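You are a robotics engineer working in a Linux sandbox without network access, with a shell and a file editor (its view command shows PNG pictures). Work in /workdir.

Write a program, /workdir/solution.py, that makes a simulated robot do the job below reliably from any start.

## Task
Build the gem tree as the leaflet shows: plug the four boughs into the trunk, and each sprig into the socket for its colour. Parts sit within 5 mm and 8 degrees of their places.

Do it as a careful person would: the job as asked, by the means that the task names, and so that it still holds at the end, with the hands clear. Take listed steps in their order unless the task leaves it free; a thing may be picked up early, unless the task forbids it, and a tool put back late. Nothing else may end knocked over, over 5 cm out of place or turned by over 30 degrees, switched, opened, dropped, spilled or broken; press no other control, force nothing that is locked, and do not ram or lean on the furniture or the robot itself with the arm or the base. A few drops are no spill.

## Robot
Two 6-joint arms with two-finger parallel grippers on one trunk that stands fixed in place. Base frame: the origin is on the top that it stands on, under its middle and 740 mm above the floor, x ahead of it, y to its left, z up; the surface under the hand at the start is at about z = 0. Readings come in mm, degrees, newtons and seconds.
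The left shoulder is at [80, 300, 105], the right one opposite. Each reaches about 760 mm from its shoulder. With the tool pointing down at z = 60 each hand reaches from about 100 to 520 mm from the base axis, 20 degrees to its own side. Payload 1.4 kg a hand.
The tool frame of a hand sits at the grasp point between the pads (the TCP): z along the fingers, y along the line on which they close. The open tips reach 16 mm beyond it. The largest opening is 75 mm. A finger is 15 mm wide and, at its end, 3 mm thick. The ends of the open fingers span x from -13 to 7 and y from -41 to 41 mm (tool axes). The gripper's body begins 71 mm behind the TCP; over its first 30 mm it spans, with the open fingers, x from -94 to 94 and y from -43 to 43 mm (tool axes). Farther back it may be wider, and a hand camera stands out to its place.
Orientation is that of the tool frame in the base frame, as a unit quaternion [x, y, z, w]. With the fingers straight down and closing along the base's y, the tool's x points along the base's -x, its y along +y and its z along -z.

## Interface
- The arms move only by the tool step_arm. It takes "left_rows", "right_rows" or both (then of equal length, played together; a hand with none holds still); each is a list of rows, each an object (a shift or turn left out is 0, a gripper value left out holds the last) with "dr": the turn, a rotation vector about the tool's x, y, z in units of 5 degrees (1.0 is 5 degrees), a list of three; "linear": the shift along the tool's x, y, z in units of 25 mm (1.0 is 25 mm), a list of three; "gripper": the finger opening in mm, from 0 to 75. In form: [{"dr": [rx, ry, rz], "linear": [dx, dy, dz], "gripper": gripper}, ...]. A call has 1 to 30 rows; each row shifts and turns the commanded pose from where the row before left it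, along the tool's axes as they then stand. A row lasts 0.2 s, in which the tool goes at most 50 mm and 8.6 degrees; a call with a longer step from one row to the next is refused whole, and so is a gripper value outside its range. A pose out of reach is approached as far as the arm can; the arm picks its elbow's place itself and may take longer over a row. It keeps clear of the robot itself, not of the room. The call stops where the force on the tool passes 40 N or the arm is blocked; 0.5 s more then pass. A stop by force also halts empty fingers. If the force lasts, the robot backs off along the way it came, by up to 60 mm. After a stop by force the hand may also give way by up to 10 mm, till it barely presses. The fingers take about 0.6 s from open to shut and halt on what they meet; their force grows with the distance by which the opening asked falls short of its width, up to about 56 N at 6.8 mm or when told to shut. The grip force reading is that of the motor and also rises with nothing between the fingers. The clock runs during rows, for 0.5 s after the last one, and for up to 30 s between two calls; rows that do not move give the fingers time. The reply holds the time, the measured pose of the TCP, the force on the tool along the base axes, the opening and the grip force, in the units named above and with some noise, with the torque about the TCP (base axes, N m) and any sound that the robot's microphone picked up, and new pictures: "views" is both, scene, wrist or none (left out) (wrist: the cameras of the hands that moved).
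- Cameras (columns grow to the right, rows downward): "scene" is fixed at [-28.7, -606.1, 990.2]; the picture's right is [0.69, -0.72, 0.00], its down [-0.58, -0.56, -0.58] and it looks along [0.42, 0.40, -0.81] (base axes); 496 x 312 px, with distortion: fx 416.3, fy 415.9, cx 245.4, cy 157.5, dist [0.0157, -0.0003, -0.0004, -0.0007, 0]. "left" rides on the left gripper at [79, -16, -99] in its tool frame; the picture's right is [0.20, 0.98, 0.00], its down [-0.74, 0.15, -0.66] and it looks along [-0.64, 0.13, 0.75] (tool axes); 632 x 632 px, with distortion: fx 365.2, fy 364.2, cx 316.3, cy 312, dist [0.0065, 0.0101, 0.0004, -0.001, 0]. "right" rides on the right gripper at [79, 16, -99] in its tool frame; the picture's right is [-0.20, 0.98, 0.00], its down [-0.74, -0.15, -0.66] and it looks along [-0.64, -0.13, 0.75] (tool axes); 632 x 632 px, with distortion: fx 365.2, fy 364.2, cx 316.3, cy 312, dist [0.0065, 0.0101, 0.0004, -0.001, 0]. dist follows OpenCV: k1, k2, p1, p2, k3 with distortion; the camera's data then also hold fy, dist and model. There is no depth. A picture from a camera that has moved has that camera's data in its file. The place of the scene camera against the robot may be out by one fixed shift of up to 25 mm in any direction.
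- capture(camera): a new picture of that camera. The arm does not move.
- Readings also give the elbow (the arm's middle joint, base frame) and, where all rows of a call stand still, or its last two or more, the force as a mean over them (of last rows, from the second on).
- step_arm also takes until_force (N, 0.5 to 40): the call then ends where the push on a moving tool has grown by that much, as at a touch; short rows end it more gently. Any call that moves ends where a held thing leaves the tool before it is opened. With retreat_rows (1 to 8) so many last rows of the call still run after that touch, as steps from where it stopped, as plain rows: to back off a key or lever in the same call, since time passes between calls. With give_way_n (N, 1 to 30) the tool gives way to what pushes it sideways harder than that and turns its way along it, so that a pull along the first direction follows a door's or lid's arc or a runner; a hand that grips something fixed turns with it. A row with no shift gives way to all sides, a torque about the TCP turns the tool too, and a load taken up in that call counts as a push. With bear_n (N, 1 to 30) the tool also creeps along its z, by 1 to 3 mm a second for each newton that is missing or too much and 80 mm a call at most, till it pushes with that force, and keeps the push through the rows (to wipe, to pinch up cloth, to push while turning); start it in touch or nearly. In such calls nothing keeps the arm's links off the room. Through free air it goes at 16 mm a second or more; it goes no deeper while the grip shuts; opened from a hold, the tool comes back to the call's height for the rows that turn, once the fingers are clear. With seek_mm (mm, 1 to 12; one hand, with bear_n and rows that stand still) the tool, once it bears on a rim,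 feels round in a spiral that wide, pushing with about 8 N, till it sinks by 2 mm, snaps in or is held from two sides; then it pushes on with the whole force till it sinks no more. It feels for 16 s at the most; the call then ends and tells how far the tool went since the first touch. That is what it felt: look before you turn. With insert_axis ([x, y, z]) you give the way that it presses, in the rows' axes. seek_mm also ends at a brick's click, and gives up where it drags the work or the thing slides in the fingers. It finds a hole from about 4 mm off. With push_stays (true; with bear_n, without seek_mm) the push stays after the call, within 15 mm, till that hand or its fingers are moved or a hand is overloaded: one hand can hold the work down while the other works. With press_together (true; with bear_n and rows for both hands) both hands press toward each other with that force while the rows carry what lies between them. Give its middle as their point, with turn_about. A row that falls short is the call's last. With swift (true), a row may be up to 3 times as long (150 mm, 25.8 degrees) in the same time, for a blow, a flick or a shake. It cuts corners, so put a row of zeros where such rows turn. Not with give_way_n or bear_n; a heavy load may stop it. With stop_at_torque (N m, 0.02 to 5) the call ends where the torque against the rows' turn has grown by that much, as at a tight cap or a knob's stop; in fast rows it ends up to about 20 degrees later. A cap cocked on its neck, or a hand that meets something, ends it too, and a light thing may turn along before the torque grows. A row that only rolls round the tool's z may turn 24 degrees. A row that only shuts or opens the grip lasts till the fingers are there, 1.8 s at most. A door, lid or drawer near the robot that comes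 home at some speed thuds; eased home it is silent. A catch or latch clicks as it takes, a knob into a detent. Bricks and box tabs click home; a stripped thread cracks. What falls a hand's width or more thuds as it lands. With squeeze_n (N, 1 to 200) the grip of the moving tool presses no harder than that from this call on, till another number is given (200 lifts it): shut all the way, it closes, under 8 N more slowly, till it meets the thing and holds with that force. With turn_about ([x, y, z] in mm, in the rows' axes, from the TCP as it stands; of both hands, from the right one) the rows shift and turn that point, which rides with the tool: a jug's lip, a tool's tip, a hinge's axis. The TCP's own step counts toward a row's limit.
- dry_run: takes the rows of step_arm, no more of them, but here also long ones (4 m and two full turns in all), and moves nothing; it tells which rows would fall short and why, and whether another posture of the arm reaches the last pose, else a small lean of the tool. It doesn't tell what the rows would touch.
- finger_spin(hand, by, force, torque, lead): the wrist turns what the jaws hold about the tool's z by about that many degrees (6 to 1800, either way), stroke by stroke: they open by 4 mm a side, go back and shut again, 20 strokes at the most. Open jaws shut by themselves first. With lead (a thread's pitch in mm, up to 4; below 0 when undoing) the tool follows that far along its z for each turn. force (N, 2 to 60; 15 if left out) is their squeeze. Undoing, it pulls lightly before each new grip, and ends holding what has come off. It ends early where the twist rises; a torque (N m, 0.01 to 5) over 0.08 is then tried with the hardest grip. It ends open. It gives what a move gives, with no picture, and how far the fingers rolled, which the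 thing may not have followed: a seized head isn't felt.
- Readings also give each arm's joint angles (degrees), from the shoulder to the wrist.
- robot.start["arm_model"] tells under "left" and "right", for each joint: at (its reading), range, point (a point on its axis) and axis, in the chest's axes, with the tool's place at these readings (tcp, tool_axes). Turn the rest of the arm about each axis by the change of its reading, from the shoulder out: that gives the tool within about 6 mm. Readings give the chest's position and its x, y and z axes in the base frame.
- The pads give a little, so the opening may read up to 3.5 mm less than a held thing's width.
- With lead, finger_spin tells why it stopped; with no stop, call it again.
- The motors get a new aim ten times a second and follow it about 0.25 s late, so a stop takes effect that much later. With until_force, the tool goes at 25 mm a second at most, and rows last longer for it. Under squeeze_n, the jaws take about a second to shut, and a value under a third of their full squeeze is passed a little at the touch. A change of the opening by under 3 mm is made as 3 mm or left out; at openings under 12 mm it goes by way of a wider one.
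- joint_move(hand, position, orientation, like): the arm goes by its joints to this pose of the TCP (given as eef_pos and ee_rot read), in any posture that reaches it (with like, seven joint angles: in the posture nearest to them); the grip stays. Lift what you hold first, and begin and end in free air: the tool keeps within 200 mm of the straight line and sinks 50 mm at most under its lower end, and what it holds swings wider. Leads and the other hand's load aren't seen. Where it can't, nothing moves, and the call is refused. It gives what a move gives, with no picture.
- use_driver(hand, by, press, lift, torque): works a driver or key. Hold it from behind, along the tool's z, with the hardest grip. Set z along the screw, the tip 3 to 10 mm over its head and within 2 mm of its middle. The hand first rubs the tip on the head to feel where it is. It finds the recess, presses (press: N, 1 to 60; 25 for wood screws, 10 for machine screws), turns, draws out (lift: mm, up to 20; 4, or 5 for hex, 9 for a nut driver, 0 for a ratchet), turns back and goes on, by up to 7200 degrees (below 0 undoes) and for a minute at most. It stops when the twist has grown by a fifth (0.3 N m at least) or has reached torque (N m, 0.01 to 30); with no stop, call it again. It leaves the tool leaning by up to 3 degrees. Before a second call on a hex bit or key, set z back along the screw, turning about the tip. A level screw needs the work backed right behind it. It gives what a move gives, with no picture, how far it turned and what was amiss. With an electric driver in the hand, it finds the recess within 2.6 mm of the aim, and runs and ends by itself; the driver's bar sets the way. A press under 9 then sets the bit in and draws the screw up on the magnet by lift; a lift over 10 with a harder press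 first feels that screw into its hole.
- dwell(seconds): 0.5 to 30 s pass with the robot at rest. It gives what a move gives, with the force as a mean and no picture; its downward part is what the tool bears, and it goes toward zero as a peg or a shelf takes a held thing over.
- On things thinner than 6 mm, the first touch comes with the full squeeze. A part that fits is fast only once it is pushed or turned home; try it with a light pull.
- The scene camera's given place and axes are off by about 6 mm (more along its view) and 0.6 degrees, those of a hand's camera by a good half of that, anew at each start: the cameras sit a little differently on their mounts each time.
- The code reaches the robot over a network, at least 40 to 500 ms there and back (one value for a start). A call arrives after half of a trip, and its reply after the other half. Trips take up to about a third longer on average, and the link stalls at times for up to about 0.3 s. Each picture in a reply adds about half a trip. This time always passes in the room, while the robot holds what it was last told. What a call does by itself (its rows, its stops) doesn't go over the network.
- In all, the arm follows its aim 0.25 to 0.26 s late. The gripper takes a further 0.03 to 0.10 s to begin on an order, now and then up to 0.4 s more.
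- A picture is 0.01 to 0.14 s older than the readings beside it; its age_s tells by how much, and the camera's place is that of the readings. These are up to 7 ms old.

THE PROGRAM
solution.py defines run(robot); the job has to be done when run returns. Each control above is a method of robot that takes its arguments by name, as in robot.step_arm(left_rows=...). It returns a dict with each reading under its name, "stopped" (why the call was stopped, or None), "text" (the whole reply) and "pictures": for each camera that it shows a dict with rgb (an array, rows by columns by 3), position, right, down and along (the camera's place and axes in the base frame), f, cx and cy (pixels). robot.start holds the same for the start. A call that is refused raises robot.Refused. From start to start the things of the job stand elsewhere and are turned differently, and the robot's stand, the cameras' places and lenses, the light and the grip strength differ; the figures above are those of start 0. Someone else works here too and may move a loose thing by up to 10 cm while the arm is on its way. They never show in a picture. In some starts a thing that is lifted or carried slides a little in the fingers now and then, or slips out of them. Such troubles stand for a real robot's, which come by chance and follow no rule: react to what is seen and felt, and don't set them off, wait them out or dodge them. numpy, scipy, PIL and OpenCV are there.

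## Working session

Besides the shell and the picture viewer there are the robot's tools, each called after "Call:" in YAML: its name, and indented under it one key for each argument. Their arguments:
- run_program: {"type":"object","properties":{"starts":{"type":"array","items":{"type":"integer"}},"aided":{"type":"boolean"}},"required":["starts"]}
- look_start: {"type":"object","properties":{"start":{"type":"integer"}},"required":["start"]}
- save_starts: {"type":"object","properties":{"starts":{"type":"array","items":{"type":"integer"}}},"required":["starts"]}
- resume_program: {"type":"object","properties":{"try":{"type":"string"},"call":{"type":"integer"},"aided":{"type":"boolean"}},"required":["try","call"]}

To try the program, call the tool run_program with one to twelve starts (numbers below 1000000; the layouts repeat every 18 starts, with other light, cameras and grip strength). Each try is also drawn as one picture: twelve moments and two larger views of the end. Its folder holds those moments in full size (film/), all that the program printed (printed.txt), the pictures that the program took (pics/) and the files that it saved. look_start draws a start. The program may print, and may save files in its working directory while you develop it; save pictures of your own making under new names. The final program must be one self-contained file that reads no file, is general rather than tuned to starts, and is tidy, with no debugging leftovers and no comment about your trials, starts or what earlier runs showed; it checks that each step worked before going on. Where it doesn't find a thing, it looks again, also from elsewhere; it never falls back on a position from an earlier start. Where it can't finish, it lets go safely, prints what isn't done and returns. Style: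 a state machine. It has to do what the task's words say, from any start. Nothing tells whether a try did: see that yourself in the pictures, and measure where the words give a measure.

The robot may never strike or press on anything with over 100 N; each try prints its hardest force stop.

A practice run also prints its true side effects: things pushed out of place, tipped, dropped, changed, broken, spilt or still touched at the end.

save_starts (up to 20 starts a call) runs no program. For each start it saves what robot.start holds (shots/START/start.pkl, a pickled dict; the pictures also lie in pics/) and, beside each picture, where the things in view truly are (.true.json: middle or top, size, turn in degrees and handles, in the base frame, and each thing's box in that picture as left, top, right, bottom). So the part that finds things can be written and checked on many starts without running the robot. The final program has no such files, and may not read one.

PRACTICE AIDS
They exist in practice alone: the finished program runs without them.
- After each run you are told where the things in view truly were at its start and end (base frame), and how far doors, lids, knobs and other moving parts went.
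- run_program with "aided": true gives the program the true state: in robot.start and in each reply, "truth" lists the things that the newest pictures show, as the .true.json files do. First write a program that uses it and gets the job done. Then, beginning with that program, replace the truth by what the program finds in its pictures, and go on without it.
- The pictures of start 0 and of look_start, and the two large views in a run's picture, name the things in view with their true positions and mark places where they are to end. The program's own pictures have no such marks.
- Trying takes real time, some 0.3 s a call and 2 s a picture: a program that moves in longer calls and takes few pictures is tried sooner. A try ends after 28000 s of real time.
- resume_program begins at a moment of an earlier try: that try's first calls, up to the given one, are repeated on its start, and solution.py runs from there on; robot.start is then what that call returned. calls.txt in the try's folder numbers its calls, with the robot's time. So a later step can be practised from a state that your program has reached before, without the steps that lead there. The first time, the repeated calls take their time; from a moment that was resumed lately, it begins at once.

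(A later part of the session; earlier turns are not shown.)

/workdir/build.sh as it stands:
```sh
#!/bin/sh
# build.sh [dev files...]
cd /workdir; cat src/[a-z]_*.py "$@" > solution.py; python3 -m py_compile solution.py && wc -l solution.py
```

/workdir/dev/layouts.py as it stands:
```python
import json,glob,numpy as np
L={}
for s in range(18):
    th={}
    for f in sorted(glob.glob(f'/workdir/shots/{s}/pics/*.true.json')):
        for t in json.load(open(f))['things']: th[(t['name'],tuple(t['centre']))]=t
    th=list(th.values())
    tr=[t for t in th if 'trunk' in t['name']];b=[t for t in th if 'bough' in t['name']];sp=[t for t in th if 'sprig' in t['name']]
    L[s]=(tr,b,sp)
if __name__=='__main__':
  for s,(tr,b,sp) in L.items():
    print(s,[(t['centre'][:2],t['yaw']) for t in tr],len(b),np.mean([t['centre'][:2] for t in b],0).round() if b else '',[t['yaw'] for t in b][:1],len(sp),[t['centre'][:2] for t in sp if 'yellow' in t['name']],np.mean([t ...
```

```bash
cd /workdir; cat src/e_plan.py src/f_arm.py
```

```text
# ---------------------------------------------------------------- room to move

class Field:
    """A grid that tells how far a point is from what is solid."""

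    def __init__(self, low, high, step):
        self.low, self.step = np.array(low), step
        self.cells = np.moveaxis(np.mgrid[tuple(slice(a, b, step) for a, b in zip(low, high))], 0, -1).astype(np.int16)

    def fill(self, solid):
        self.distances = ndimage.distance_transform_edt(~solid, self.step)
        return self

    def __call__(self, points):
        inside = np.clip(points, self.low, self.cells[-1, -1, -1])
        distances = ndimage.map_coordinates(self.distances, np.moveaxis((inside - self.low) / self.step, -1, 0), order=1)
        return np.hypot(distances, norm(points - inside, axis=-1))


def finger_field():
    """One finger of the shut hand, with its share of the gripper's body."""
    field = Field((-146, -40, -160), (58, 80, 66), 2)
    solid = np.zeros(field.cells.shape[:3], bool)
    for points in [part.points for part in hand_shape(0)[:8:2]] + [box((-88, -50, -110), (3, 26, -67))]:
        solid |= np.all([field.cells @ face[:3] + face[3] < 0.6 for face in ConvexHull(points).equations], 0)
    return field.fill(solid)


FINGER_FIELD = finger_field()
BODY_BEADS = np.array([[x, y, -88, 25] for x in (-68, -18) for y in (-24, 24)] + [[-44, 0, -128, 36], [85, 17, -107, 20]]
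                      + np.linspace([0, 3, -136, 9], [64, 14, -116, 8], 5).tolist())
LINK_BEADS = {1: np.linspace([0, 0, 0, 45], [0, 0, 264, 38], 7), 2: np.linspace([-55, 0, 20, 36], [-60, 0, 245, 34], 6),
              3: np.array([[-45, 0, 37, 30], [-58, 0, 74, 34], [0, 0, 74, 35]])}
FOOT_BEADS = np.array([[0, 0, 10, 58], [0, 0, 55, 50]])
FINGER_BEADS = np.array([[0, 0, 4, 14], [-8, 0, -18, 30], [-32, 0, -48, 48]])
NO_LOAD = np.zeros((0, 4))
LOOKOUT = np.array([0.0, -27, 99, 80, 90, 0])
HIGH_LOOKOUT = np.array([0.0, -25, 80, 84, 90, 0])
PARKED = np.array([-45.0, -38, 92, 79, 90, 0])
LEANS = to_pose([[0, 0, 0, x, y, 0] for x, y in ((0, 0), (2, 0), (-2, 0), (0, 2), (0, -2))])
MAST_BEADS = np.array([[-20, 0, 20, 85]] + [[-20, 0, z, 45] for z in range(80, 640, 40)])


def finger_gaps(points, opening):
    """How far points, given in tool axes, are from the fingers."""
    return FINGER_FIELD(np.stack([points[..., X], abs(points[..., Y]) - opening / 2, points[..., Z]], -1))


def ground_gaps(thing, points):
    """How far points are from a board or the stone, taken as a box."""
    beyond = abs(carry(inv(thing.pose()), points)) - thing.shape[0].points.max(0)
    return norm(np.maximum(beyond, 0), axis=-1) + np.minimum(beyond.max(-1), 0)


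def arm_beads(hand, joints):
    """The tool's poses, and spheres for the hand and wrist, for the forearm, and for the upper arm and its foot."""
    frames = hand.stand() @ np.array(joint_frames(hand.name, joints))
    body = carry_beads(frames[-1], BODY_BEADS * [1, SIDE[hand.name], 1, 1])
    upper, fore, wrist = (carry_beads(frames[k], rows) for k, rows in LINK_BEADS.items())
    foot = carry_beads(shift(z=-105) @ frames[0], FOOT_BEADS)
    return frames[-1], np.concatenate([body, wrist], -2), fore, np.concatenate([upper, foot], -2)


def map_clutter(world, views):
    """Where the pictures show neither bare table nor the job's things, something else stands.  It is taken
    to be as tall as the pictures allow, up to a height that grows with the distance from its rim."""
    field = Field((-150, -1000, 0), (900, 800, 380), 12)
    cells, ground = field.cells, field.cells[:, :, 0]
    clear, covered = np.zeros(cells.shape[:3], bool), np.zeros(ground.shape[:2], bool)
    posts = [(MAST_BEADS[0, :3], 110)] + [(hand.foot.pose()[:3, 3], 85) for hand in world.hands.values()]
    for view in views:
        matcher = Matcher(view, world.things)
        known = cv2.dilate(matcher.draw().ids, np.ones((17, 17))) > 0
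        patches = ndimage.label(cv2.blur(view.maps[TABLE], (5, 5)) > 100)[0]
        bare = (np.bincount(patches.ravel()) > 1500)[patches] & (patches > 0)
        points = carry(inv(matcher.camera), cells)
        pixels = view.project(points)
        seen = view.inside(pixels) & (points[..., Z] > 50)
        clear |= seen & view.at(bare, pixels)
        unexplained = seen[:, :, 0] & ~view.at(bare | known, pixels[:, :, 0]) & (points[:, :, 0, Z] < 700)
        for post, radius in posts:
            for share in np.linspace(0, 0.5, 11):
                unexplained &= norm((ground + share * (matcher.camera[:3, 3] - ground) - post)[..., :2], axis=-1) > radius
        covered |= unexplained
    free = clear[:, :, 0].copy()
    for base in world.bases:
        if base.known():
            free |= ground_gaps(base, ground) < 25
    covered = ndimage.binary_opening(covered & ~free, np.ones((3, 3)))
    to_free, to_covered = (ndimage.distance_transform_edt(~mask, field.step) for mask in (free, covered))
    heights = np.where(to_covered < np.minimum(to_free, 80), np.minimum(60 + 1.8 * to_free, 300), -1)
    return field.fill((cells[..., Z] <= heights[..., None]) & ~np.logical_or.accumulate(clear, 2))


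class Room:
    """What one arm has to keep clear of, as things stand.
    For a plan to handle a part, that part is left out and the other arm is taken to be parked."""

    def __init__(self, world, hand, part=None):
        self.world, self.hand = world, hand
        things = [thing for thing in world.things if thing.known() and thing is not part and not thing.rides_on(hand)]
        self.grounds = [thing for thing in things if thing in world.bases]
        self.beads = np.vstack([carry_beads(thing.pose(), thing.beads) for thing in things] + [MAST_BEADS])
        for other in world.hands.values():
            if other is not hand:
                self.reserve(other, PARKED if part else other.joints())

    def reserve(self, other, joints, load=NO_LOAD):
        """Keeps room for the other arm at these joint angles."""
        tool, *links = arm_beads(other, joints)
        self.beads = np.vstack([self.beads, *links, carry_beads(tool, np.vstack([FINGER_BEADS, load]))])

    def clearance(self, joints, opening, load=NO_LOAD):
        """For each row of joint angles, the least gap round the arm, its fingers and its load (beads in tool axes)."""
        tools, body, fore, upper = arm_beads(self.hand, joints)
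        corners = np.vstack([part.points[4 * (k > 1):] for k, part in enumerate(hand_shape(opening)[:8])])
        small = carry_beads(tools, np.vstack([load, np.pad(corners, ((0, 0), (0, 1)))]))
        head = np.concatenate([body, small], 1)
        own = norm(head[:, :, None, :3] - upper[:, None, :, :3], axis=-1) - head[:, :, None, 3] - upper[:, None, :, 3]
        spheres = np.concatenate([fore, head], 1)
        centres = spheres[..., :3]
        gaps = np.min([centres[..., Z], self.world.clutter(centres)] + [ground_gaps(g, centres) for g in self.grounds], 0)
        solid = spheres[0, :, 3] > 0
        to_beads = (cdist(centres[:, solid].reshape(-1, 3), self.beads[:, :3]) - self.beads[:, 3]).min(1)
        gaps[:, solid] = np.minimum(gaps[:, solid], to_beads.reshape(len(joints), -1))
        near = self.beads[cdist(self.beads[:, :3], tools[:, :3, 3]).min(1) - self.beads[:, 3] < 170]
        to_fingers = finger_gaps(carry(inv(tools), near[:, :3]), opening) - near[:, 3]
        return np.min([(gaps - spheres[..., 3]).min(1), 2 * (own.min((1, 2)) - 6), to_fingers.min(1, initial=99)], 0)

    def gap_round(self, part, seat):
        """How much room a part would have in a seat."""
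        own = carry_beads(seat.pose(), part.beads)
        gaps = [(cdist(own[:, :3], self.beads[:, :3]) - self.beads[:, 3]).min(1), self.world.clutter(own[:, :3])]
        gaps += [ground_gaps(ground, own[:, :3]) for ground in self.grounds if ground is not seat.holder]
        return np.min(gaps - own[:, 3])

    def sight(self, tools, opening, points, extra=NO_LOAD):
        """For each tool pose, the share of these points that its camera would see."""
        cameras = tools @ CAMERA[self.hand.name]
        eyes, blockers = cameras[:, None, :3, 3], np.vstack([self.beads, extra])
        rays = points - eyes
        lengths = norm(rays, axis=-1, keepdims=True)
        rays /= lengths
        offsets = blockers[:, :3] - eyes
        along = np.clip(rays @ offsets.swapaxes(1, 2), 0, lengths - 10)
        apart = np.sum(offsets ** 2, -1)[:, None] - 2 * along * (rays @ offsets.swapaxes(1, 2)) + along ** 2
        hidden = (apart < (0.85 * blockers[:, 3]) ** 2).any(-1)
        for share in np.linspace(0.3, 1, 24):
            hidden |= finger_gaps(carry(inv(tools), eyes + share * lengths * rays), opening) < 1.2
        return np.mean(~hidden & (angle_between(rays, cameras[:, None, :3, Z]) < 38), 1)

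    def within_limits(self, joints):
        return np.clip(joints, *(self.hand.limits() + [[1.5], [-1.5]]))

    def raised(self, joints, lifts):
        """Joint angles that hold the tool higher, drawing it back or tilting it where the arm can't follow."""
        poses, higher = shift(z=lifts) @ tool_pose(self.hand.name, joints), np.full(6, np.nan)
        for back in (0, 15, 40, 90):
            heading = np.radians(joints[..., 0] * SIDE[self.hand.name])
            nearer = solve_joints(self.hand.name, shift(-back * np.cos(heading), -back * np.sin(heading)) @ poses)
            higher = np.where(np.isnan(higher).any(-1, keepdims=True), nearer, higher)
        return self.within_limits(np.where(np.isnan(higher).any(-1, keepdims=True), joints, higher))

    def overlook(self, pose, lift, opening, load, points):
        """Joint angles for a lift above a pose, drawn back as far as it takes to keep some points in sight."""
        backs = np.array([0, 0.3, 0.6, 0.9])
        x, y = -lift * np.outer((pose @ CAMERA[self.hand.name])[:2, Z], backs)
        joints = self.hand.joints_for(shift(x, y) @ pose)
        joints = self.raised(np.where(np.isnan(joints).any(1, keepdims=True), joints[0], joints), lift)
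        seen = self.sight(self.hand.stand() @ tool_pose(self.hand.name, joints), opening, points)
        return joints[np.argmax(seen - 0.1 * backs + np.minimum(self.clearance(joints, opening, load), 25) / 10)]

    def reachable(self, poses, lift):
        return self.hand.joint_room(self.hand.joints_for(np.array([poses, shift(z=lift) @ poses]))).min(0)

    def costs(self, poses, lift, opening, least_gap=0):
        """For each pose, the cost of going straight up from it by a lift; infinite if that can't be done.
        Dear are narrow gaps, joints near their limits, a long reach, and poses in which something went wrong."""
        room, costs = self.reachable(poses, lift), np.full(len(poses), np.inf)
        good = np.flatnonzero(room > 1)
        if len(good):
            poses = poses[good]
            joints = self.hand.joints_for(shift(z=[0, lift / 2, lift])[:, None] @ poses)
            gaps = np.array([self.clearance(rows, opening) for rows in [*joints, self.raised(joints[-1], 25)]]).min(0)
            strain = 3 * np.exp(-room[good] / 4) + 0.5 * np.sum(((joints[0, :, 4:] - [90, 0]) / [45, 100]) ** 2, 1)
            strain += (norm(poses[:, :2, 3] - self.hand.foot.anchor[:2, 3], axis=1) / 450) ** 4
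            strain += 2 * np.sum(self.reachable(poses @ LEANS[1:, None], lift) < 1, 0)
            for mishap in self.hand.mishaps:
                apart = to_vector(inv(mishap) @ poses) / [60, 60, 60, 20, 20, 20]
                strain += 3 * np.exp(-np.sum(apart ** 2, 1))
            costs[good] = np.where(gaps > least_gap, 10 * np.exp(-gaps / 4) + np.exp(-gaps / 20) + strain, np.inf)
        return costs

    def route(self, goal, opening, load):
        """Joint angles to go through on the way to a goal, or None.  The gap kept grows with the distance from both ends."""
        ends = np.array([self.hand.joints(), goal])
        end_gaps, end_places = self.clearance(ends, opening, load), tool_pose(self.hand.name, ends)[:, :3, 3]

        def passable(joints, margin):
            away = cdist(tool_pose(self.hand.name, joints)[:, :3, 3], end_places)
            return self.clearance(joints, opening, load) >= np.minimum((end_gaps - 2 + margin / 150 * away).min(1), margin)

        for margin, scatter in ((25, 10), (15, 20), (10, 30), (6, 15)):
            ladders = np.array([self.raised(end, np.array([20, 45, 80, 120, 170, 230])) for end in ends])
            shares, rungs = RNG.uniform(0, 1, (70, 1)), RNG.integers(6, size=(2, 70))
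            between = shares * ladders[0, rungs[0]] + (1 - shares) * ladders[1, rungs[1]] + RNG.normal(0, scatter, (70, 6))
            nodes = np.vstack([*ladders, self.within_limits(between)])
            nodes = np.vstack([ends, nodes[passable(nodes, margin)]])
            scaled = nodes * [6, 6, 5, 3, 3, 2]
            lengths, checked = cdist(scaled, scaled) + 20, set()
            for _ in range(150):
                distances, following = dijkstra(lengths, indices=1, return_predecessors=True)
                if np.isinf(distances[0]):
                    break
                path = [0]
                while path[-1] != 1:
                    path.append(following[path[-1]])
                for a, b in set(zip(path, path[1:])) - checked:
                    if not passable(np.linspace(nodes[a], nodes[b], 2 + int(lengths[a, b] / 10)), margin).all():
                        lengths[a, b] = lengths[b, a] = np.inf
                        break
                    checked.add((a, b))
                else:
                    return nodes[path[1:]]
        return None


# ---------------------------------------------------------------- grips

def sprig_grips():
    """Tool poses in a sprig's frame, on its ball, with the cost of each.  The last ones take it upside down."""
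    pitch, lean = np.vstack([grid(range(12, 85, 6), (-12, 0, 12)), grid(range(140, 171, 10), [0])]).T
    return shift(z=BALL[2]) @ turn(X, lean) @ turn(Y, 180 - pitch), ((pitch - 25) / 25) ** 2 + abs(lean) / 4


def bough_grips(kind):
    """Tool poses in a bough's frame, on one of its cups, with the cost of each.
    Dear is a peg far from the line on which the fingers close, since the bough pivots easily about that line."""
    heading, pitch = grid(range(0, 360, 6), range(-24, 81, 6)).T
    round_cup = shift(z=-9) @ turn(Z, heading) @ turn(Y, 180 - pitch) @ shift(x=1, z=-2)
    grips, own = (shift(*bough_cups(kind).T)[:, None] @ round_cup).reshape(-1, 4, 4), beads(bough_shape(kind))
    points = carry(inv(grips), own[:, :3])
    jutting = abs(points[..., Y]) + own[:, 3] > CUP[0] + 1
    gaps = np.min([np.where(jutting, finger_gaps(points, opening) - own[:, 3], 99) for opening in (10, 18, 26)], (0, 2))
    levers = np.cross(grips[:, :3, 3], grips[:, :3, Y])[:, Z]
    costs = norm(grips[:, :2, 3], axis=1) / 70 + (levers / 50) ** 2 + 5 * np.exp(-gaps / 2)
    return grips[gaps > 1.5], costs[gaps > 1.5]


def handling(grips, spins, **sizes):
    return SimpleNamespace(grips=grips[0], costs=grips[1], spins=turn(Z, np.array(spins)), **sizes)


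HANDLING = {
    "sprig": handling(sprig_grips(), range(0, 360, 10), peg=16, approach=53, width=40, release=47, firm=35, weight=0.25),
    "long": handling(bough_grips("long"), [0], peg=20, approach=25, width=10, release=19, firm=45, weight=0.7),
    "short": handling(bough_grips("short"), [0], peg=20, approach=25, width=10, release=19, firm=45, weight=0.55)}
LIGHT_SQUEEZE = 12
MOUTH = np.array([(0, 0, z) for z in (-12, -5, 1, 4, 10, 17)])  # what is to be seen at a seat, in its frame
STAND_OFF = 8


def place_costs(room, part, seat, grips, least_gap=0):
    """The tool poses, for each grip and spin, that put a part in a seat, and their costs."""
    way = HANDLING[part.kind]
    poses = (seat @ way.spins @ grips[:, None]).reshape(-1, 4, 4)
    costs = room.costs(poses, way.peg + STAND_OFF, way.release, least_gap)
    good, above = np.isfinite(costs), shift(z=way.peg + 3)
    if good.any():
        tools, load = above @ poses[good], carry_beads(above @ seat, part.beads)
        seen = room.sight(tools, way.width, carry(seat, MOUTH), load)
        steep = angle_between((tools @ CAMERA[room.hand.name])[:, :3, 3] - seat[:3, 3], seat[:3, Z])
        costs[good] += 8 * (1 - seen) ** 2 + 2 * (1 - seen) + ((steep - 42) / 30) ** 2
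    return poses.reshape(len(grips), -1, 4, 4), costs.reshape(len(grips), -1)


def pick_costs(room, part, grips):
    """The tool poses, for each grip and spin, that take a part where it is, and their costs."""
    way = HANDLING[part.kind]
    poses = part.pose() @ way.spins @ grips[:, None]
    return poses, room.costs(poses.reshape(-1, 4, 4), way.peg + STAND_OFF, way.approach).reshape(len(grips), -1)


def plan_picks(world, hand, parts, seats):
    """For each seat and part that this hand can bring together, the cheapest grip."""
    way, room = HANDLING[parts[0].kind], Room(world, hand, parts[0])

    def in_reach(poses):
        tools = np.array(poses)[:, None, None] @ way.spins @ way.grips[:, None]
        return (room.reachable(tools, way.peg + STAND_OFF) > 1).any((0, 2))

    usable = np.flatnonzero(in_reach([seat.pose() for seat in seats]) & in_reach([part.pose() for part in parts]))
    if not len(usable):
        return
    grips = way.grips[usable]
    picks = [pick_costs(Room(world, hand, part), part, grips) for part in parts]
    for seat in seats:
        costs = way.costs[usable] + place_costs(room, parts[0], seat.pose(), grips)[1].min(1)
        for part, (poses, pick) in zip(parts, picks):
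            totals = pick + costs[:, None]
            if np.isfinite(totals.min()):
                grip = inv(part.pose()) @ poses.reshape(-1, 4, 4)[totals.argmin()]
                yield SimpleNamespace(cost=totals.min(), hand=hand, seat=seat, part=part, grip=grip)


def plan_look(room, points, opening, distance, earlier):
    """The cost and joint angles of the best look at these points from about this far, unlike the earlier ones."""
    hand, middle = room.hand, points.mean(0)
    heading, pitch, spread = RNG.uniform(0, [360, 60, 1], (1500, 3)).T
    far = distance * (0.85 + 1.8 * spread ** 2)
    sighted = carry(CAMERA[hand.name], far[:, None] * [0, -0.34, 0.94])
    tools = shift(*middle) @ turn(Z, heading) @ turn(Y, 180 - pitch) @ shift(*-sighted.T)
    joints = hand.joints_for(tools)
    good = hand.joint_room(joints) > 5
    if not good.any():
        return np.inf, None
    tools, joints = tools[good], joints[good]
    costs = 10 * (1 - room.sight(tools, opening, points)) + 2 * far[good] / distance + norm(joints - hand.joints(), axis=1) / 200
    for eye in earlier:
        costs += 4 * np.exp(-angle_between((tools @ CAMERA[hand.name])[:, :3, 3] - middle, eye - middle) / 30)
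    costs[room.clearance(joints, opening) < 35] = np.inf
    return costs.min(), joints[costs.argmin()]


# ---------------------------------------------------------------- driving a soft arm

class Setback(Exception):
    """A step did not work out."""


class Arm:
    """Leads the tool along paths of true joint angles, allowing for sag, friction and play."""

    FRICTION = np.array([0.25, 0.5, 0.4, 0.45, 0.4, 0.35])
    SOFTNESS = np.array([0.72, 0.72, 0.72, 5.7, 5.7, 5.7])  # degrees for each N m
    LEAST_TURN = np.array([0.08, 0.08, 0.08, 0.15, 0.15, 0.3])

    def __init__(self, robot, hand):
        self.robot, self.hand, self.name = robot, hand, hand.name
        self.aim = np.delete(robot.start["arm_model"][self.name]["at"], 2)
        self.joints, self.ways, self.grip = self.aim.copy(), np.zeros(6), 75.0
        self.lag = Belief()
        self.rests = self.lag.add([0.25] * 6)
        self.lag.add([0.05] * 3 + [0.15] * 9)
        self.slip = self.lag.add(np.zeros(6))  # the twist by which the robot's own aim is off ours
        self.weight, self.weight_at = 0.0, np.zeros(3)
        self.take(robot.start)

    def take(self, reply):
        """Reads the joints, sharpened by the finer reading of the tool's place."""
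        joints = np.delete(reply[f"{self.name}_joint angles"], 2)
        slopes, finer = point_slopes(self.name, joints), reply[f"{self.name}_eef_pos"] - tool_pose(self.name, joints)[:3, 3]
        joints += slopes.T @ np.linalg.solve(slopes @ slopes.T + 4 * np.eye(3), finer)
        self.ways = np.clip(self.ways + (joints - self.joints) / 0.16, -1, 1)
        self.joints, self.reply = joints, reply
        self.opening, self.force = reply[f"{self.name}_opening"], np.array(reply[f"{self.name}_force"])
        self.hand.read(SimpleNamespace(joints=joints, ways=self.ways, opening=self.opening))

    def lag_terms(self, joints, ways):
        """A joint trails its aim by a rest, by a share of its load and by its friction."""
        torques = gravity_torques(self.name, joint_frames(self.name, joints))
        return np.hstack([np.eye(6), np.diag(torques), np.diag(ways), np.zeros((6, 6))])

    def bend(self, joints, point, force):
        """How far the aim must lead the joints for a point of the tool to push with a force."""
        return self.SOFTNESS * np.degrees(point_slopes(self.name, joints, point).T @ force) / 1000

    def lead(self, joints, ways):
        carrying = self.bend(joints, self.weight_at, [0, 0, self.weight])
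        return self.lag_terms(joints, ways) @ self.lag.state + self.FRICTION * ways + carrying

    def learn_lag(self, ways, travel):
        lag, before = self.lag, self.lag.state.copy()
        terms, misses = self.lag_terms(self.joints, ways), self.aim - self.joints - self.lead(self.joints, ways)
        terms[:, self.slip] = -inv(joint_twists(self.name, joint_frames(self.name, self.joints)))
        lag.cov[self.rests, self.rests] += np.diag(0.025 ** 2 + 0.08 ** 2 * np.minimum(travel / 30, 1))
        for k in np.flatnonzero(ways):
            lag.measure(terms[k], misses[k] - terms[k] @ (lag.state - before), 0.18)
        self.aim = self.aim - terms[:, self.slip] @ lag.state[self.slip]
        lag.state[self.slip] = 0

    def lose_aim(self):
        """After a move that ended early the robot aims at about where the tool is."""
        self.aim = self.joints.copy()
        spread = twists(np.eye(3), tool_pose(self.name, self.joints)[:3, 3]) * [4, 4, 4, 0.7, 0.7, 0.7]
        self.lag.cov[self.slip, self.slip] += spread @ spread.T

    def aim_for(self, true_joints, ways):
        """The aim that brings the joints there; a joint whose way is 0 is left at ease where it is."""
        joints = np.where(ways, true_joints - self.hand.joint_errors(self.hand.error_effects(true_joints, ways)), self.joints)
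        return joints + self.lead(joints, ways)

    def rows(self, aims):
        poses = tool_pose(self.name, np.vstack([self.aim, aims]))
        return [{"linear": (step[:3] / 25).tolist(), "dr": (step[3:] / 5).tolist(), "gripper": float(self.grip)}
                for step in to_vector(inv(poses[:-1]) @ poses[1:])]

    def send(self, aims, look=False, **options):
        for first in range(0, len(aims), 30):
            part = aims[first:first + 30]
            if look and first + 30 >= len(aims):
                options["views"] = "wrist"
            try:
                self.take(self.robot.step_arm(**{f"{self.name}_rows": self.rows(part)}, **options))
            except self.robot.Refused as refusal:
                raise Setback(f"a move of the {self.name} arm was refused: {refusal}") from None
            self.aim = part[-1]
            if self.reply["stopped"] or "short by" in self.reply["text"]:
                self.lose_aim()
                raise Setback(f"the {self.name} arm stopped: {self.reply['stopped'] or 'out of reach'}")

    def follow(self, corners, pace=30.0, touching=False):
        """Goes through these true joint angles at up to pace mm a row, easing into the last."""
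        corners = np.vstack([self.hand.joints(), corners])
        path = np.vstack([corners[:1]] + [np.linspace(a, b, 2 + int(abs(b - a).max()))[1:] for a, b in zip(corners, corners[1:])])
        poses = tool_pose(self.name, path)
        steps = to_vector(inv(poses[:-1]) @ poses[1:])
        lengths = np.max([norm(steps[:, :3], axis=1), 5.5 * norm(steps[:, 3:], axis=1), 4 * abs(np.diff(path, axis=0)).max(1)], 0)
        along = np.concatenate([[0], np.cumsum(lengths + 1e-6)])
        left = [0.0]
        while left[-1] < along[-1]:
            left.append(left[-1] + min(pace, 2 + left[-1], 4 + 0.6 * (along[-1] - left[-1])))
        marks = along[-1] * (1 - np.array(left[::-1]) / left[-1])
        stops = np.column_stack([np.interp(marks, along, column) for column in path.T])
        ways, last, aims = np.zeros(6), stops[0], []
        for stop in stops[1:]:
            turning = abs(stop - last) > self.LEAST_TURN
            ways, last = np.where(turning, np.sign(stop - last), ways), np.where(turning, stop, last)
            aims.append(self.aim_for(stop, ways))
        self.send(aims)
        if not touching:
            self.learn_lag(ways, np.ptp(path, axis=0))

    def slide(self, goal, pace=15.0, touching=False):
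        """Goes straight to a pose."""
        start = self.hand.pose()
        step = to_vector(inv(start) @ goal)
        shares = np.linspace(0, 1, 2 + int(norm(step[:3]) / 8))[1:, None]
        corners = self.hand.joints_for(start @ to_pose(step * shares))
        if self.hand.joint_room(corners).min() < -1:
            raise Setback(f"the {self.name} arm can't go straight on")
        self.follow(corners, pace, touching)

    def miss(self, goal, point=(0, 0, 0)):
        """How far a point of the tool is from where the goal would have it."""
        return (carry(goal, [point]) - carry(self.hand.pose(), [point]))[0]

    def settle(self, goal, point=(0, 0, 0), within=1.1):
        """Goes to a pose and corrects till a point of the tool is near enough."""
        for _ in range(6):
            if norm(self.miss(goal, point) * [1, 1, 0.5]) < within and norm(to_vector(inv(goal) @ self.hand.pose())[3:]) < 1:
                return
            self.slide(goal)

    def stir(self, point, push=2.5, sideways=1.5):
        """Presses a point of the tool down, leaning to all sides in turn, so that it slips down a chamfer."""
        joints = self.hand.joints()
        down = self.hand.joints_for(shift(z=-1) @ self.hand.pose()) - joints
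        sinking = self.aim_for(joints, np.sign(down) * (abs(down) > 0.02))
        forces = [[sideways * np.cos(a), sideways * np.sin(a), -push] for a in np.radians(np.arange(0, 541, 45))]
        self.send([sinking + self.bend(joints, point, force) for force in forces + [[0, 0, -push]]])

    def set_grip(self, opening, squeeze=200):
        self.grip = opening
        self.send([self.aim] * (7 if opening == 0 else 4), squeeze_n=squeeze)

    def picture(self):
        self.send([self.aim] * 2, look=True)
        view = View(self.reply["pictures"][self.name], self.hand.eye)
        view.hand, view.reading = self.hand, self.hand.reading
        return view
```

```bash
cd /workdir; ls dev; cat dev/log.py; echo ------; cat dev/few.py; echo ------; cat dev/drop1.py; echo ------; cat dev/t5.py; echo -----; cat dev/simall.sh
```

```text
armfit.py
ba.py
ba2.py
carve.py
col.npy
col.py
colplot.py
diag.py
dr.py
drop1.py
e1.py
e2.py
e3.py
e4.py
e5.py
e7.py
e8.py
ed.py
ev.py
exp_short.py
few.py
fit.pkl
fit.py
fit2.py
gen3.py
kin.py
layouts.py
lib.py
log.py
mv.py
only4.py
plan3.pkl
q.py
sfm.py
sheet.py
show.py
simall.sh
simplan.py
sum.py
t.py
t1.py
t2.py
t3.py
t4.py
t5.py
vw.py
w0.pkl
w1.pkl
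w5.pkl
w6.pkl


import pickle,time
np.set_printoptions(precision=1,suppress=True,linewidth=200)
LOG=open('log.txt','w');T0=time.time();JOB=[]
def L(*a): print(*a,file=LOG,flush=True)
def _snap(W): return dict(belief=W.belief.save(),things=[(None if t.parent is None else 'table' if t.parent is W.table else t.parent.name if isinstance(t.parent,Hand) else W.things.index(t.parent),t.anchor,t.plugged,t.sort) for t in W.things],readings={n:h.reading for n,h in W.hands.items()},casts={n:list(h.eye.casts) for n,h in W.hands.items()})
_init=Job.__init__
def _i(self,robot): _init(self,robot);JOB.append(self)
Job.__init__=_i
_pic=Arm.picture
def _p(self):
    v=_pic(self);_p.n=v.n=getattr(_p,'n',0)+1;j=JOB[0];p=dict(self.reply['pictures'][self.name]);p['rgb']=cv2.imencode('.png',np.ascontiguousarray(p['rgb']))[1]
    pickle.dump(dict(hand=self.name,pic=p,reading=self.hand.reading,t=self.reply['t'],snap=_snap(j.world),part=j.world.things.index(j.part) if j.part else None,truth=self.reply.get('truth')),open(f'shot{_p.n:03d}.pkl','wb'));return v
Arm.picture=_p
_obs=World.observe
def _o(self,view,doubts=None):
    j=JOB[0];st=[t.pose() if t.known() else None for t in self.things];a=_obs(self,view,doubts);p=j.part
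    pickle.dump(dict(snap=_snap(self)),open(f'after{view.n:03d}.pkl','wb'))
    x=f'   pic {view.n}{view.hand.name[0]} all {a.share(self.things):.2f}/{a.due(self.things):.0f}'+''.join(f' MISSING {t.name}' for t in a.missing)
    x+=''.join(f' MOVED {t.name} {difference(s,t.pose()):.0f}' for t,s in zip(self.things,st) if s is not None and t.known() and t in self.bases+[p] and difference(s,t.pose())>4)
    if p and p.known():
        x+=f' part {a.share([p]):.2f}/{a.due([p]):.0f}'
        if j.holding() or j.seat.part is p:
            o=j.seat.offset(p);x+=f' holder {a.share([j.seat.holder]):.2f}/{a.due([j.seat.holder]):.0f} tip {carry(o,[(0,0,-j.way.peg)])[0]} rot {to_vector(turn(Z,-heading(o)*(p.kind=="sprig"))@o)[3:]}'
            if j.holding() and j.grip is not None: x+=f' slid {to_vector(inv(j.grip)@j.hold())} doubt {j.tip_doubt():.2f}'
        elif j.grip is not None: x+=f' off {to_vector(inv(p.pose()@j.grip)@j.arm.hand.pose())}'
    L(x);return a
World.observe=_o
_sl=Arm.slide
def _s(self,goal,*a,**k):
    _sl(self,goal,*a,**k);L('     slide miss',self.miss(goal),'F',self.force)
Arm.slide=_s
_st=Arm.stir
def _str(self,*a,**k):
    t=JOB[0].tip();_st(self,*a,**k);L('     stir',t,'->',JOB[0].tip())
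Arm.stir=_str
_send=Arm.send;MOVES=[]
def _sd(self,aims,*a,**k):
    j0=self.joints.copy()
    try: _send(self,aims,*a,**k)
    finally:
        MOVES.append(dict(hand=self.name,aims=np.array(aims),before=j0,after=self.joints.copy(),lag=self.lag.state.copy(),text=self.reply['text'] if self.reply['stopped'] or 'short' in self.reply['text'] else '',force=self.force,state=STATE[0],t=self.reply['t']));pickle.dump(MOVES,open('moves.pkl','wb'))
Arm.send=_sd;STATE=['']
def _wrap(f):
    def g(self):
        STATE[0]=f.__name__
        L(f'{f.__name__} t={self.arm.reply["t"]:.0f} real={time.time()-T0:.0f} {self.arm.name} open {self.arm.opening}'+(f' {self.part.name} grip {self.grip[:3,3]} tilt {180-angle_between(self.grip[:3,2],np.eye(3)[2]):.0f} {"" if self.seat.sort else "SPARE"}' if f.__name__=='reach' else ''))
        if f.__name__=='choose': pickle.dump(self.world.clutter.distances.astype(np.float32),open('clutter.pkl','wb'))
        try: return f(self)
        except Setback as e: L('  SETBACK',e);raise
    g.__name__=f.__name__;return g
for _n in 'survey study_trunk choose reach grasp lift bring hover align enter push_home release recover finish search inspect put_back lay_down'.split():
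    if hasattr(Job,_n): setattr(Job,_n,_wrap(getattr(Job,_n)))
------
Job.SETBACKS=20
------


_i2=Job.__init__
def _i3(self,robot):
    _i2(self,robot);w=self.world
    self.steps=[[Seat(w.trunk,shift(*TRUNK_TOP),c)] for c in (GREEN,ORANGE,PURPLE,RED,GREEN,ORANGE,YELLOW)]+[[self.steps[0][0]],[self.steps[1][0]],[self.steps[1][1]]]
    self.seats=sum(self.steps,[]);self.rs=np.random.default_rng(int(abs(robot.start['left_eef_pos'][0])*10))
Job.__init__=_i3
def _bring(self):
    arm=self.arm;h=self.rs.choice([0,20,60,120]);p=arm.hand.pose()
    if h: arm.follow([self.room().raised(arm.hand.joints(),h)])
    if h>50:
        j=arm.hand.joints();j[0]+=self.rs.uniform(-25,0);self.travel(arm,j)
    at=self.part.pose()[:3,3]
    arm.grip=self.way.approach+8
    try: arm.set_grip(arm.grip)
    except Setback as e: L('stop',e)
    L('DROP',self.part.name,self.world.things.index(self.part),h,at,'pic',_p.n);self.part.parent=None;arm.weight=0;self.target.failures=99
    arm.follow([self.room().raised(arm.hand.joints(),50)])
    earlier=[]
    for d in (230,230,300): self.look_at(np.array([[at[0]+x,at[1]+y,30] for x,y in ((0,0),(50,0),(-50,0),(0,50),(0,-50))]),d,earlier)
    return self.choose
Job.bring=_bring
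------
from lib import *
import resource
rss=lambda:resource.getrusage(0).ru_maxrss//1024
print('import',rss())
r=sys.argv[1];S=[load1(f'{rundir(r)}/shot{n:03d}.pkl') for n in range(1,8)];W=unsnap(S[0]['snap']);t0=time.time()
views=[mkview(s,W) for s in S];print('views',rss())
for b in W.bases: print(W.find_base(b,views),xyh(b),rss(),round(time.time()-t0))
for v in views: a=W.observe(v);W.learn_colours(a.gems);print(round(a.share(W.things),2),round(a.due(W.things)),[t.name for t in a.missing],end='; ')
W.clutter=map_clutter(W,views);print(rss(),[xyh(b) for b in W.bases],round(time.time()-t0))
-----
cd /workdir/dev; export OMP_NUM_THREADS=1 OPENBLAS_NUM_THREADS=1; (timeout 570 python3 simplan.py 0 1 2 3 4 5 6 7 8 > /tmp/a.txt 2>&1 &  timeout 570 python3 simplan.py 9 10 11 12 13 14 15 16 17 > /tmp/b.txt 2>&1; wait); cat /tmp/a.txt /tmp/b.txt | cut -c1-330
```

```bash
cd /workdir; cat dev/simplan.py; echo -----; cat dev/ev.py; echo ----; cat dev/lib.py; nproc; free -g
```

```text
from lib import *
from layouts import L
from col import COL
def place(W,s):
    tr,b,sp=L[s];Z6=np.zeros(6);t=tr[0]
    W.trunk.put(W.table,shift(*t['centre'][:2])@turn(Z,t['yaw']),Z6)
    l=[x for x in b if 'long' in x['name']][0];yaw=l['yaw']+90;R=turn(Z,yaw)[:2,:2]
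    ls=np.array([x['centre'][:2] for x in b if 'long' in x['name']]);ss=np.array([x['centre'][:2] for x in b if 'short' in x['name']])
    c=ls.mean(0)+R@[40.9,0] if len(ls)==2 else ss.mean(0)-R@[40.9,0]
    W.bough_board.put(W.table,shift(*c)@turn(Z,yaw),Z6)
    y=[x for x in sp if 'yellow' in x['name']][0];W.sprig_board.put(W.table,shift(*y['centre'][:2])@turn(Z,y['yaw']+90),Z6)
    for p,ij in zip(W.sprigs,SPRIG_HOLES): p.sort=COL[tuple(np.rint(ij/60).astype(int))];p.name=GEMS[p.sort]+' sprig'
    F=Field((-150,-1000,0),(900,800,380),12);C=F.cells;x0=max(t['centre'][0]+105,y['centre'][0]+165)
    solid=(abs(C[...,1]-t['centre'][1]-130)<210)&(C[...,0]>x0)&(C[...,2]<np.minimum(60+1.8*(C[...,0]-x0),300))
    solid|=(abs(C[...,1]-y['centre'][1]-220)<85)&(abs(C[...,0]-370)<100)&(C[...,2]<100)
    W.clutter=F.fill(solid)
def reply(name,q,o): return {f'{name}_joint angles':np.insert(q,2,0),f'{name}_eef_pos':tool_pose(name,q)[:3,3],f'{name}_opening':o,f'{name}_force':[0,0,0],'stopped':None}
class Rob:
    def __init__(s):
        s.start={'arm_model':{n:{'at':np.insert(LOOKOUT,2,0)} for n in SIDE}}
        for n in SIDE: s.start.update(reply(n,LOOKOUT,75))
J=[]
def send(self,aims,look=False,**o):
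    self.aim=aims[-1];self.take(reply(self.name,aims[-1].copy(),self.grip or J[-1].way.width))
Arm.send=send;Arm.FRICTION=np.zeros(6);Arm.SOFTNESS=np.zeros(6);Arm.learn_lag=lambda *a:None
def pic(self):
    v=View.__new__(View);v.focal=np.array([365.,365]);v.centre=np.array([316.,316]);v.size=np.array([632,632]);v.hand,v.reading=self.hand,self.hand.reading;return v
Arm.picture=pic
def obs(self,view,doubts=None):
    m=Matcher(view,self.things);sk=m.draw();d=np.bincount(sk.owner,sk.weights,len(m.things));a=Agreement(zip(m.things,np.c_[d,d]));a.missing=[];a.gems={};return a
World.observe=obs;World.learn_colours=lambda *a:None;Job.tip_doubt=lambda s:0
OUT=[]
_pp=plan_picks
def plan_picks(*a,**k):
    for p in _pp(*a,**k): PL.append(p);yield p
PL=[];import lib;lib.plan_picks=plan_picks
_r=Job.reach
def reach(self):
    c=[p.cost for p in PL if p.grip is self.grip][0];PL.clear();OUT.append(f' {self.arm.name[0]}{c:.0f}'+('T' if self.part.kind!='sprig' and self.grip[0,3]>70 else '')+('' if self.seat.sort else 'S'));return _r(self)
Job.reach=reach
_h=Job.post_helper
def ph(self,*p): _h(self,*p);OUT.append(f'({LC[0]:.0f})')
Job.post_helper=ph
_g=Job.goal;Job.goal=lambda s,h:_g(s,max(h,0))
_pl=plan_look;LC=[0]
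def pl(*a): r=_pl(*a);LC[0]=r[0];return r
lib.plan_look=pl;lib.print=lambda *a:OUT.append(' {'+a[0][:60]+'}') if 'built' not in a[0] else 0
def sim(s):
    j=Job(Rob());J.append(j);place(j.world,s);j.strayed=[];j.raise_hands=j.study_trunk;j.SETBACKS=4;OUT.clear();t0=time.time();j.run();print(s,''.join(OUT),round(time.time()-t0),flush=True)
if __name__=='__main__':
    for s in sys.argv[1:]: sim(int(s))
-----
import sys,glob,re
from sum import digest
for r in sys.argv[1:]:
    for f in sorted(glob.glob(f'/workdir/runs/{int(r.split(":")[0]):03d}_start'+(r.split(':')[1] if ':' in r else '*')+'/log.txt')):
        D=digest(f);T=open(f).read()
        sl=[]
        for blk in T.split('\nreach')[1:]:
            m=re.findall(r'slid \[(.*?)\]',blk.split('\nenter')[0])
            if m:
                v=[float(x) for x in m[-1].split()];d=sum(x*x for x in v[:3])**.5;a=sum(x*x for x in v[3:])**.5
                if d>5 or a>7: sl.append(f'{blk.split()[6]}:{d:.0f}/{a:.0f}')
        print(f.split('/')[-2],'stirs',T.count('stir'),'spare',T.count('SPARE'),'slides',sl)
        for l in D:
            if re.search(r'!!|MISSING|MOVED \D+(\d\d|[89])|all0|<(search|put|lay)',l): print('  ',re.sub(r' (stir )?\[[-\d. ]+\] -> \[[-\d. ]+\]',' stir',l)[:420])
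----
import glob,pickle,sys,time
for _f in sorted(glob.glob('/workdir/src/[a-z]_*.py')): exec(compile(open(_f).read(),_f,'exec'),globals())
np.set_printoptions(precision=2,suppress=True,linewidth=170)
def load1(f):
    s=pickle.load(open(f,'rb'))
    if s['pic']['rgb'].ndim<3: s['pic']['rgb']=cv2.imdecode(s['pic']['rgb'],1)
    return s
def load(d): return [load1(f) for f in sorted(glob.glob(d+'/shot*.pkl'))]
def rundir(r): return glob.glob(f'/workdir/runs/{int(str(r).split(":")[0]):03d}_start'+(str(r).split(":")[1] if ':' in str(r) else '*'))[0]
def unsnap(sn):
    W=World();W.belief.restore(sn['belief'])
    for t,(p,a,pl,so) in zip(W.things,sn['things']):
        t.parent=None if p is None else W.table if p=='table' else W.hands[p] if isinstance(p,str) else W.things[p];t.anchor,t.plugged,t.sort=a,pl,so
        if so in GEMS: t.shape[-1].material=so
    for n,h in W.hands.items(): h.read(sn['readings'][n]);h.eye.casts=list(sn['casts'][n])
    return W
def moment(r,n,after=True):
    d=rundir(r);s=load1(f'{d}/shot{n:03d}.pkl');import os
    W=unsnap(pickle.load(open(f'{d}/after{n:03d}.pkl','rb'))['snap'] if after and os.path.exists(f'{d}/after{n:03d}.pkl') else s['snap'])
    if os.path.exists(d+'/clutter.pkl'): W.clutter=Field((-150,-1000,0),(900,800,380),12);W.clutter.distances=pickle.load(open(d+'/clutter.pkl','rb'))
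    return W,mkview(s,W),(W.things[s['part']] if s['part'] is not None else None),s
def sheet(ims,cols,name='a'):
    H=max(i.shape[0] for i in ims);W=max(i.shape[1] for i in ims)
    ims=[cv2.copyMakeBorder(i,0,H-i.shape[0],0,W-i.shape[1],0) for i in ims]
    while len(ims)%cols: ims.append(ims[0]*0)
    cv2.imwrite(f'/workdir/v/{name}.png',np.vstack([np.hstack(ims[i:i+cols]) for i in range(0,len(ims),cols)]))
def draw(sk,crop=None,size=800,label='',reach=0):
    x0,y0,w=crop or (0,0,632);k=size/w
    im=cv2.warpAffine(sk.view.rgb[:,:,::-1],np.array([[-k,0,size-1+k*x0],[0,-k,size-1+k*y0]]),(size,size),flags=cv2.INTER_CUBIC)
    col=[(255,255,0)]*len(sk.pixels)
    if reach and len(sk.pixels):
        r,f=sk.find_edges(reach);col=[(0,255,0) if a and abs(b)<1 else (0,255,255) if a else (255,0,255) for a,b in zip(f,r)]
    for p,c in zip(sk.pixels,col):
        q=size-1-k*(p-[x0,y0]);cv2.circle(im,(int(q[0]*8),int(q[1]*8)),7,c,-1,cv2.LINE_AA,3)
    cv2.putText(im,label,(5,18),0,.55,(0,255,255),1);return im
def mkview(s,W):
    v=View(s['pic'],W.hands[s['hand']].eye);v.hand=W.hands[s['hand']];v.reading=s['reading'];return v
def xyh(t): p=t.pose();return np.r_[p[:3,3],np.degrees(np.arctan2(p[1,0],p[0,0]))].round(1)
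def plot(series,w=480,h=300,label=''):
    im=np.full((h,w,3),255,np.uint8);P=np.vstack([np.c_[x,y] for x,y in series]);lo,hi=P.min(0),P.max(0)+1e-9
    for (x,y),c in zip(series,[(200,0,0),(0,0,220),(0,150,0),(0,0,0)]*3):
        q=((np.c_[x,y]-lo)/(hi-lo)*[w-30,30-h]+[15,h-15]).astype(np.int32);cv2.polylines(im,[q],False,c,1,cv2.LINE_AA)
        for p in q: cv2.circle(im,tuple(int(v) for v in p),2,c,-1)
    cv2.putText(im,f'{label} x {lo[0]:.1f}..{hi[0]:.1f} y {lo[1]:.2f}..{hi[1]:.2f}',(5,12),0,.45,(0,0,0));return im
2
               total        used        free      shared  buff/cache   available
Mem:               3           0           3           0           0           3
Swap:              0           0           0
```

```bash
cd /workdir; ./build.sh dev/log.py dev/few.py; cd dev; export OMP_NUM_THREADS=1 OPENBLAS_NUM_THREADS=1; ls ../runs | tail -30 | tr '\n' ' '; (for r in 18:56 18:57 18:58 18:62 18:66 20:67; do echo == $r; python3 t5.py $r; done > /tmp/a.txt 2>&1 & for r in 20:68 20:69 20:70 20:71 20:72 20:73 20:81; do echo == $r; python3 t5.py $r; done > /tmp/b.txt 2>&1; wait); cat /tmp/a.txt /tmp/b.txt | grep -v -E '^(import|views)' | cut -c1-260
```

```text
2061 solution.py
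014_start30 015_start20 016_start20 017_start36 017_start37 017_start38 017_start39 017_start40 017_start41 017_start42 017_start44 017_start48 017_start49 018_start56 018_start57 018_start58 018_start62 018_start66 019_start0 019_start1 019_start25 019_start5 020_start67 020_start68 020_start69 020_start70 020_start71 020_start72 020_start73 020_start81 == 18:56
True [400.  -34.1  -0.   62.9] 311 2
True [ 470.1 -252.8    0.    -3.7] 341 4
True [361.7 205.8   0.   -6.3] 373 6
0.82 79 []; 0.92 394 []; 0.88 618 []; 0.9 157 []; 0.89 111 []; 0.89 224 []; 0.87 73 []; 373 [array([400.6, -37.1,   0. ,  62.7]), array([ 471.1, -258.3,   -0. ,   -4.3]), array([361.7, 204.6,   0. ,  -6.3])] 7
== 18:57
True [378.4 -25.1  -0.   76.7] 310 2
True [ 319.3 -269.8    0.     0.7] 347 4
True [271.3 215.4   0.   -2.6] 360 6
0.87 169 []; 0.89 367 []; 0.92 508 []; 0.84 133 []; 0.93 146 []; 0.92 203 []; 0.87 67 []; 361 [array([375.3, -24.5,   0. ,  77. ]), array([ 319.3, -269.4,    0. ,    0.8]), array([271.1, 214.5,   0. ,  -2.5])] 7
== 18:58
True [393.5 -28.4   0.   73.9] 313 2
True [ 303.8 -285.7   -0.   173.4] 351 4
True [317.2 231.1  -0.   -1.4] 380 6
0.71 180 []; 0.66 296 []; 0.8 438 []; 0.88 143 []; 0.75 132 []; 0.72 215 []; 0.84 90 []; 380 [array([391.4, -19.1,  -0. ,  75. ]), array([ 302.9, -282.9,   -0. ,  174.3]), array([316.5, 231.9,  -0. ,  -1.2])] 8
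== 18:62
True [337.5 -22.1  -0.  -57.5] 333 3
True [ 292.1 -241.2   -0.     4.3] 352 4
True [315.1 218.    0.  -13.1] 353 6
0.82 16 []; 0.85 283 []; 0.83 497 []; 0.82 128 []; 0.92 141 []; 0.9 220 []; 0.89 95 []; 353 [array([336.1, -18.4,  -0. , -57.2]), array([ 292.8, -242.8,   -0. ,    3.9]), array([315., 218.,   0., -13.])] 7
== 18:66
False [0. 0. 0. 0.] 314 2
True [ 356.5 -291.    -0.    -3.3] 373 5
True [ 281.3  258.6   -0.  -176.8] 392 7
0.91 275 []; 0.88 372 []; 0.91 481 []; 0.75 31 []; 0.91 61 []; 0.95 179 []; 0.96 79 []; 392 [array([0., 0., 0., 0.]), array([ 356.3, -289.4,   -0. ,   -3. ]), array([ 280.5,  258.9,   -0. , -176.9])] 8
== 20:67
True [342.3 -89.2  -0.  107.5] 317 2
True [ 474.  -338.    -0.     7.8] 353 4
True [281.  122.2   0.   -1.5] 377 6
0.9 415 []; 0.9 365 []; 0.87 506 []; 0.82 238 []; 0.9 192 []; 0.86 208 []; 0.93 67 []; 377 [array([338.2, -87.3,   0. , 107.7]), array([ 474.8, -334.8,    0. ,    8.2]), array([282. , 120.8,   0. ,  -1.8])] 7
== 20:68
True [ 379.8 -196.3   -0.   100.6] 313 2
True [ 319.6 -481.1   -0.   -21. ] 356 4
True [259.6  79.7  -0.   13.1] 379 6
0.93 411 []; 0.86 520 []; 0.85 239 []; 0.88 122 []; 0.95 234 []; 0.91 189 []; 0.86 43 []; 379 [array([ 380.2, -194.7,   -0. ,  101. ]), array([ 319.8, -482.1,   -0. ,  -21.3]), array([259.6,  79.6,  -0. ,  13.2])] 7
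== 20:69
True [ 370.5 -123.2   -0.    81.7] 311 2
True [ 300.7 -388.1    0.    -0.2] 332 4
True [256.2 102.   -0.  -12.3] 347 6
0.91 332 []; 0.87 481 []; 0.9 289 []; 0.83 220 []; 0.87 186 []; 0.86 183 []; 0.94 40 []; 347 [array([ 368.9, -123.3,   -0. ,   81.7]), array([ 301.4, -385.8,   -0. ,    0.3]), array([255.8, 102.8,  -0. , -12.1])] 7
== 20:70
True [ 313.6 -112.7    0.    98.8] 313 2
True [ 330.7 -369.4   -0.     9.9] 349 3
True [275.2 157.   -0.  157.2] 386 6
0.93 471 []; 0.89 547 []; 0.86 324 []; 0.76 240 []; 0.9 150 []; 0.92 209 []; 0.92 46 []; 386 [array([ 313.4, -116.1,   -0. ,   98.3]), array([ 331.7, -369.9,   -0. ,   10. ]), array([276.1, 157.9,  -0. , 157.3])] 7
== 20:71
True [ 352.5 -194.1   -0.   -79.4] 342 3
True [ 290.7 -408.8    0.    -3.3] 342 4
True [223.   23.9   0.  169.3] 376 6
0.89 310 []; 0.9 525 []; 0.83 269 []; 0.87 188 []; 0.91 234 []; 0.91 210 []; 0.92 12 []; 376 [array([ 348.5, -188. ,    0. ,  -78.4]), array([ 292.5, -406.8,    0. ,   -2.8]), array([222. ,  24.1,   0. , 169.3])] 7
== 20:72
True [ 408.  -200.2   -0.    73.9] 311 2
True [ 494.2 -447.2    0.    -7. ] 341 4
True [251.9  64.3   0.  168.5] 371 7
0.9 312 []; 0.89 441 []; 0.83 237 []; 0.86 147 []; 0.91 189 []; 0.87 179 []; 0.84 17 []; 371 [array([ 407.4, -194. ,    0. ,   75. ]), array([ 494.2, -445.7,   -0. ,   -6.9]), array([251.5,  63.7,   0. , 168.5])] 8
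== 20:73
True [ 350.6 -214.7    0.    51.7] 321 2
True [ 351.4 -485.5    0.   -19.4] 362 4
True [ 262.4   39.9   -0.  -154.4] 371 7
0.93 438 []; 0.91 540 []; 0.9 268 []; 0.88 137 []; 0.91 250 []; 0.9 214 []; 0.94 33 []; 371 [array([ 349.9, -221.2,    0. ,   51. ]), array([ 349.2, -489.9,    0. ,  -20.1]), array([ 262.6,   38.3,   -0. , -154.5])] 8
== 20:81
True [ 409.2 -108.9   -0.   -69.1] 330 2
True [ 409.6 -386.7   -0.  -171.8] 362 4
True [320.6 168.9   0.  155.5] 367 6
0.64 426 []; 0.67 580 []; 0.86 200 []; 0.84 53 []; 0.84 107 []; 0.8 160 []; 0.92 78 []; 367 [array([ 409.5, -107.4,    0. ,  -69.3]), array([ 408.8, -390.4,   -0. , -172.3]), array([319.6, 169.8,   0. , 155.5])] 7
```

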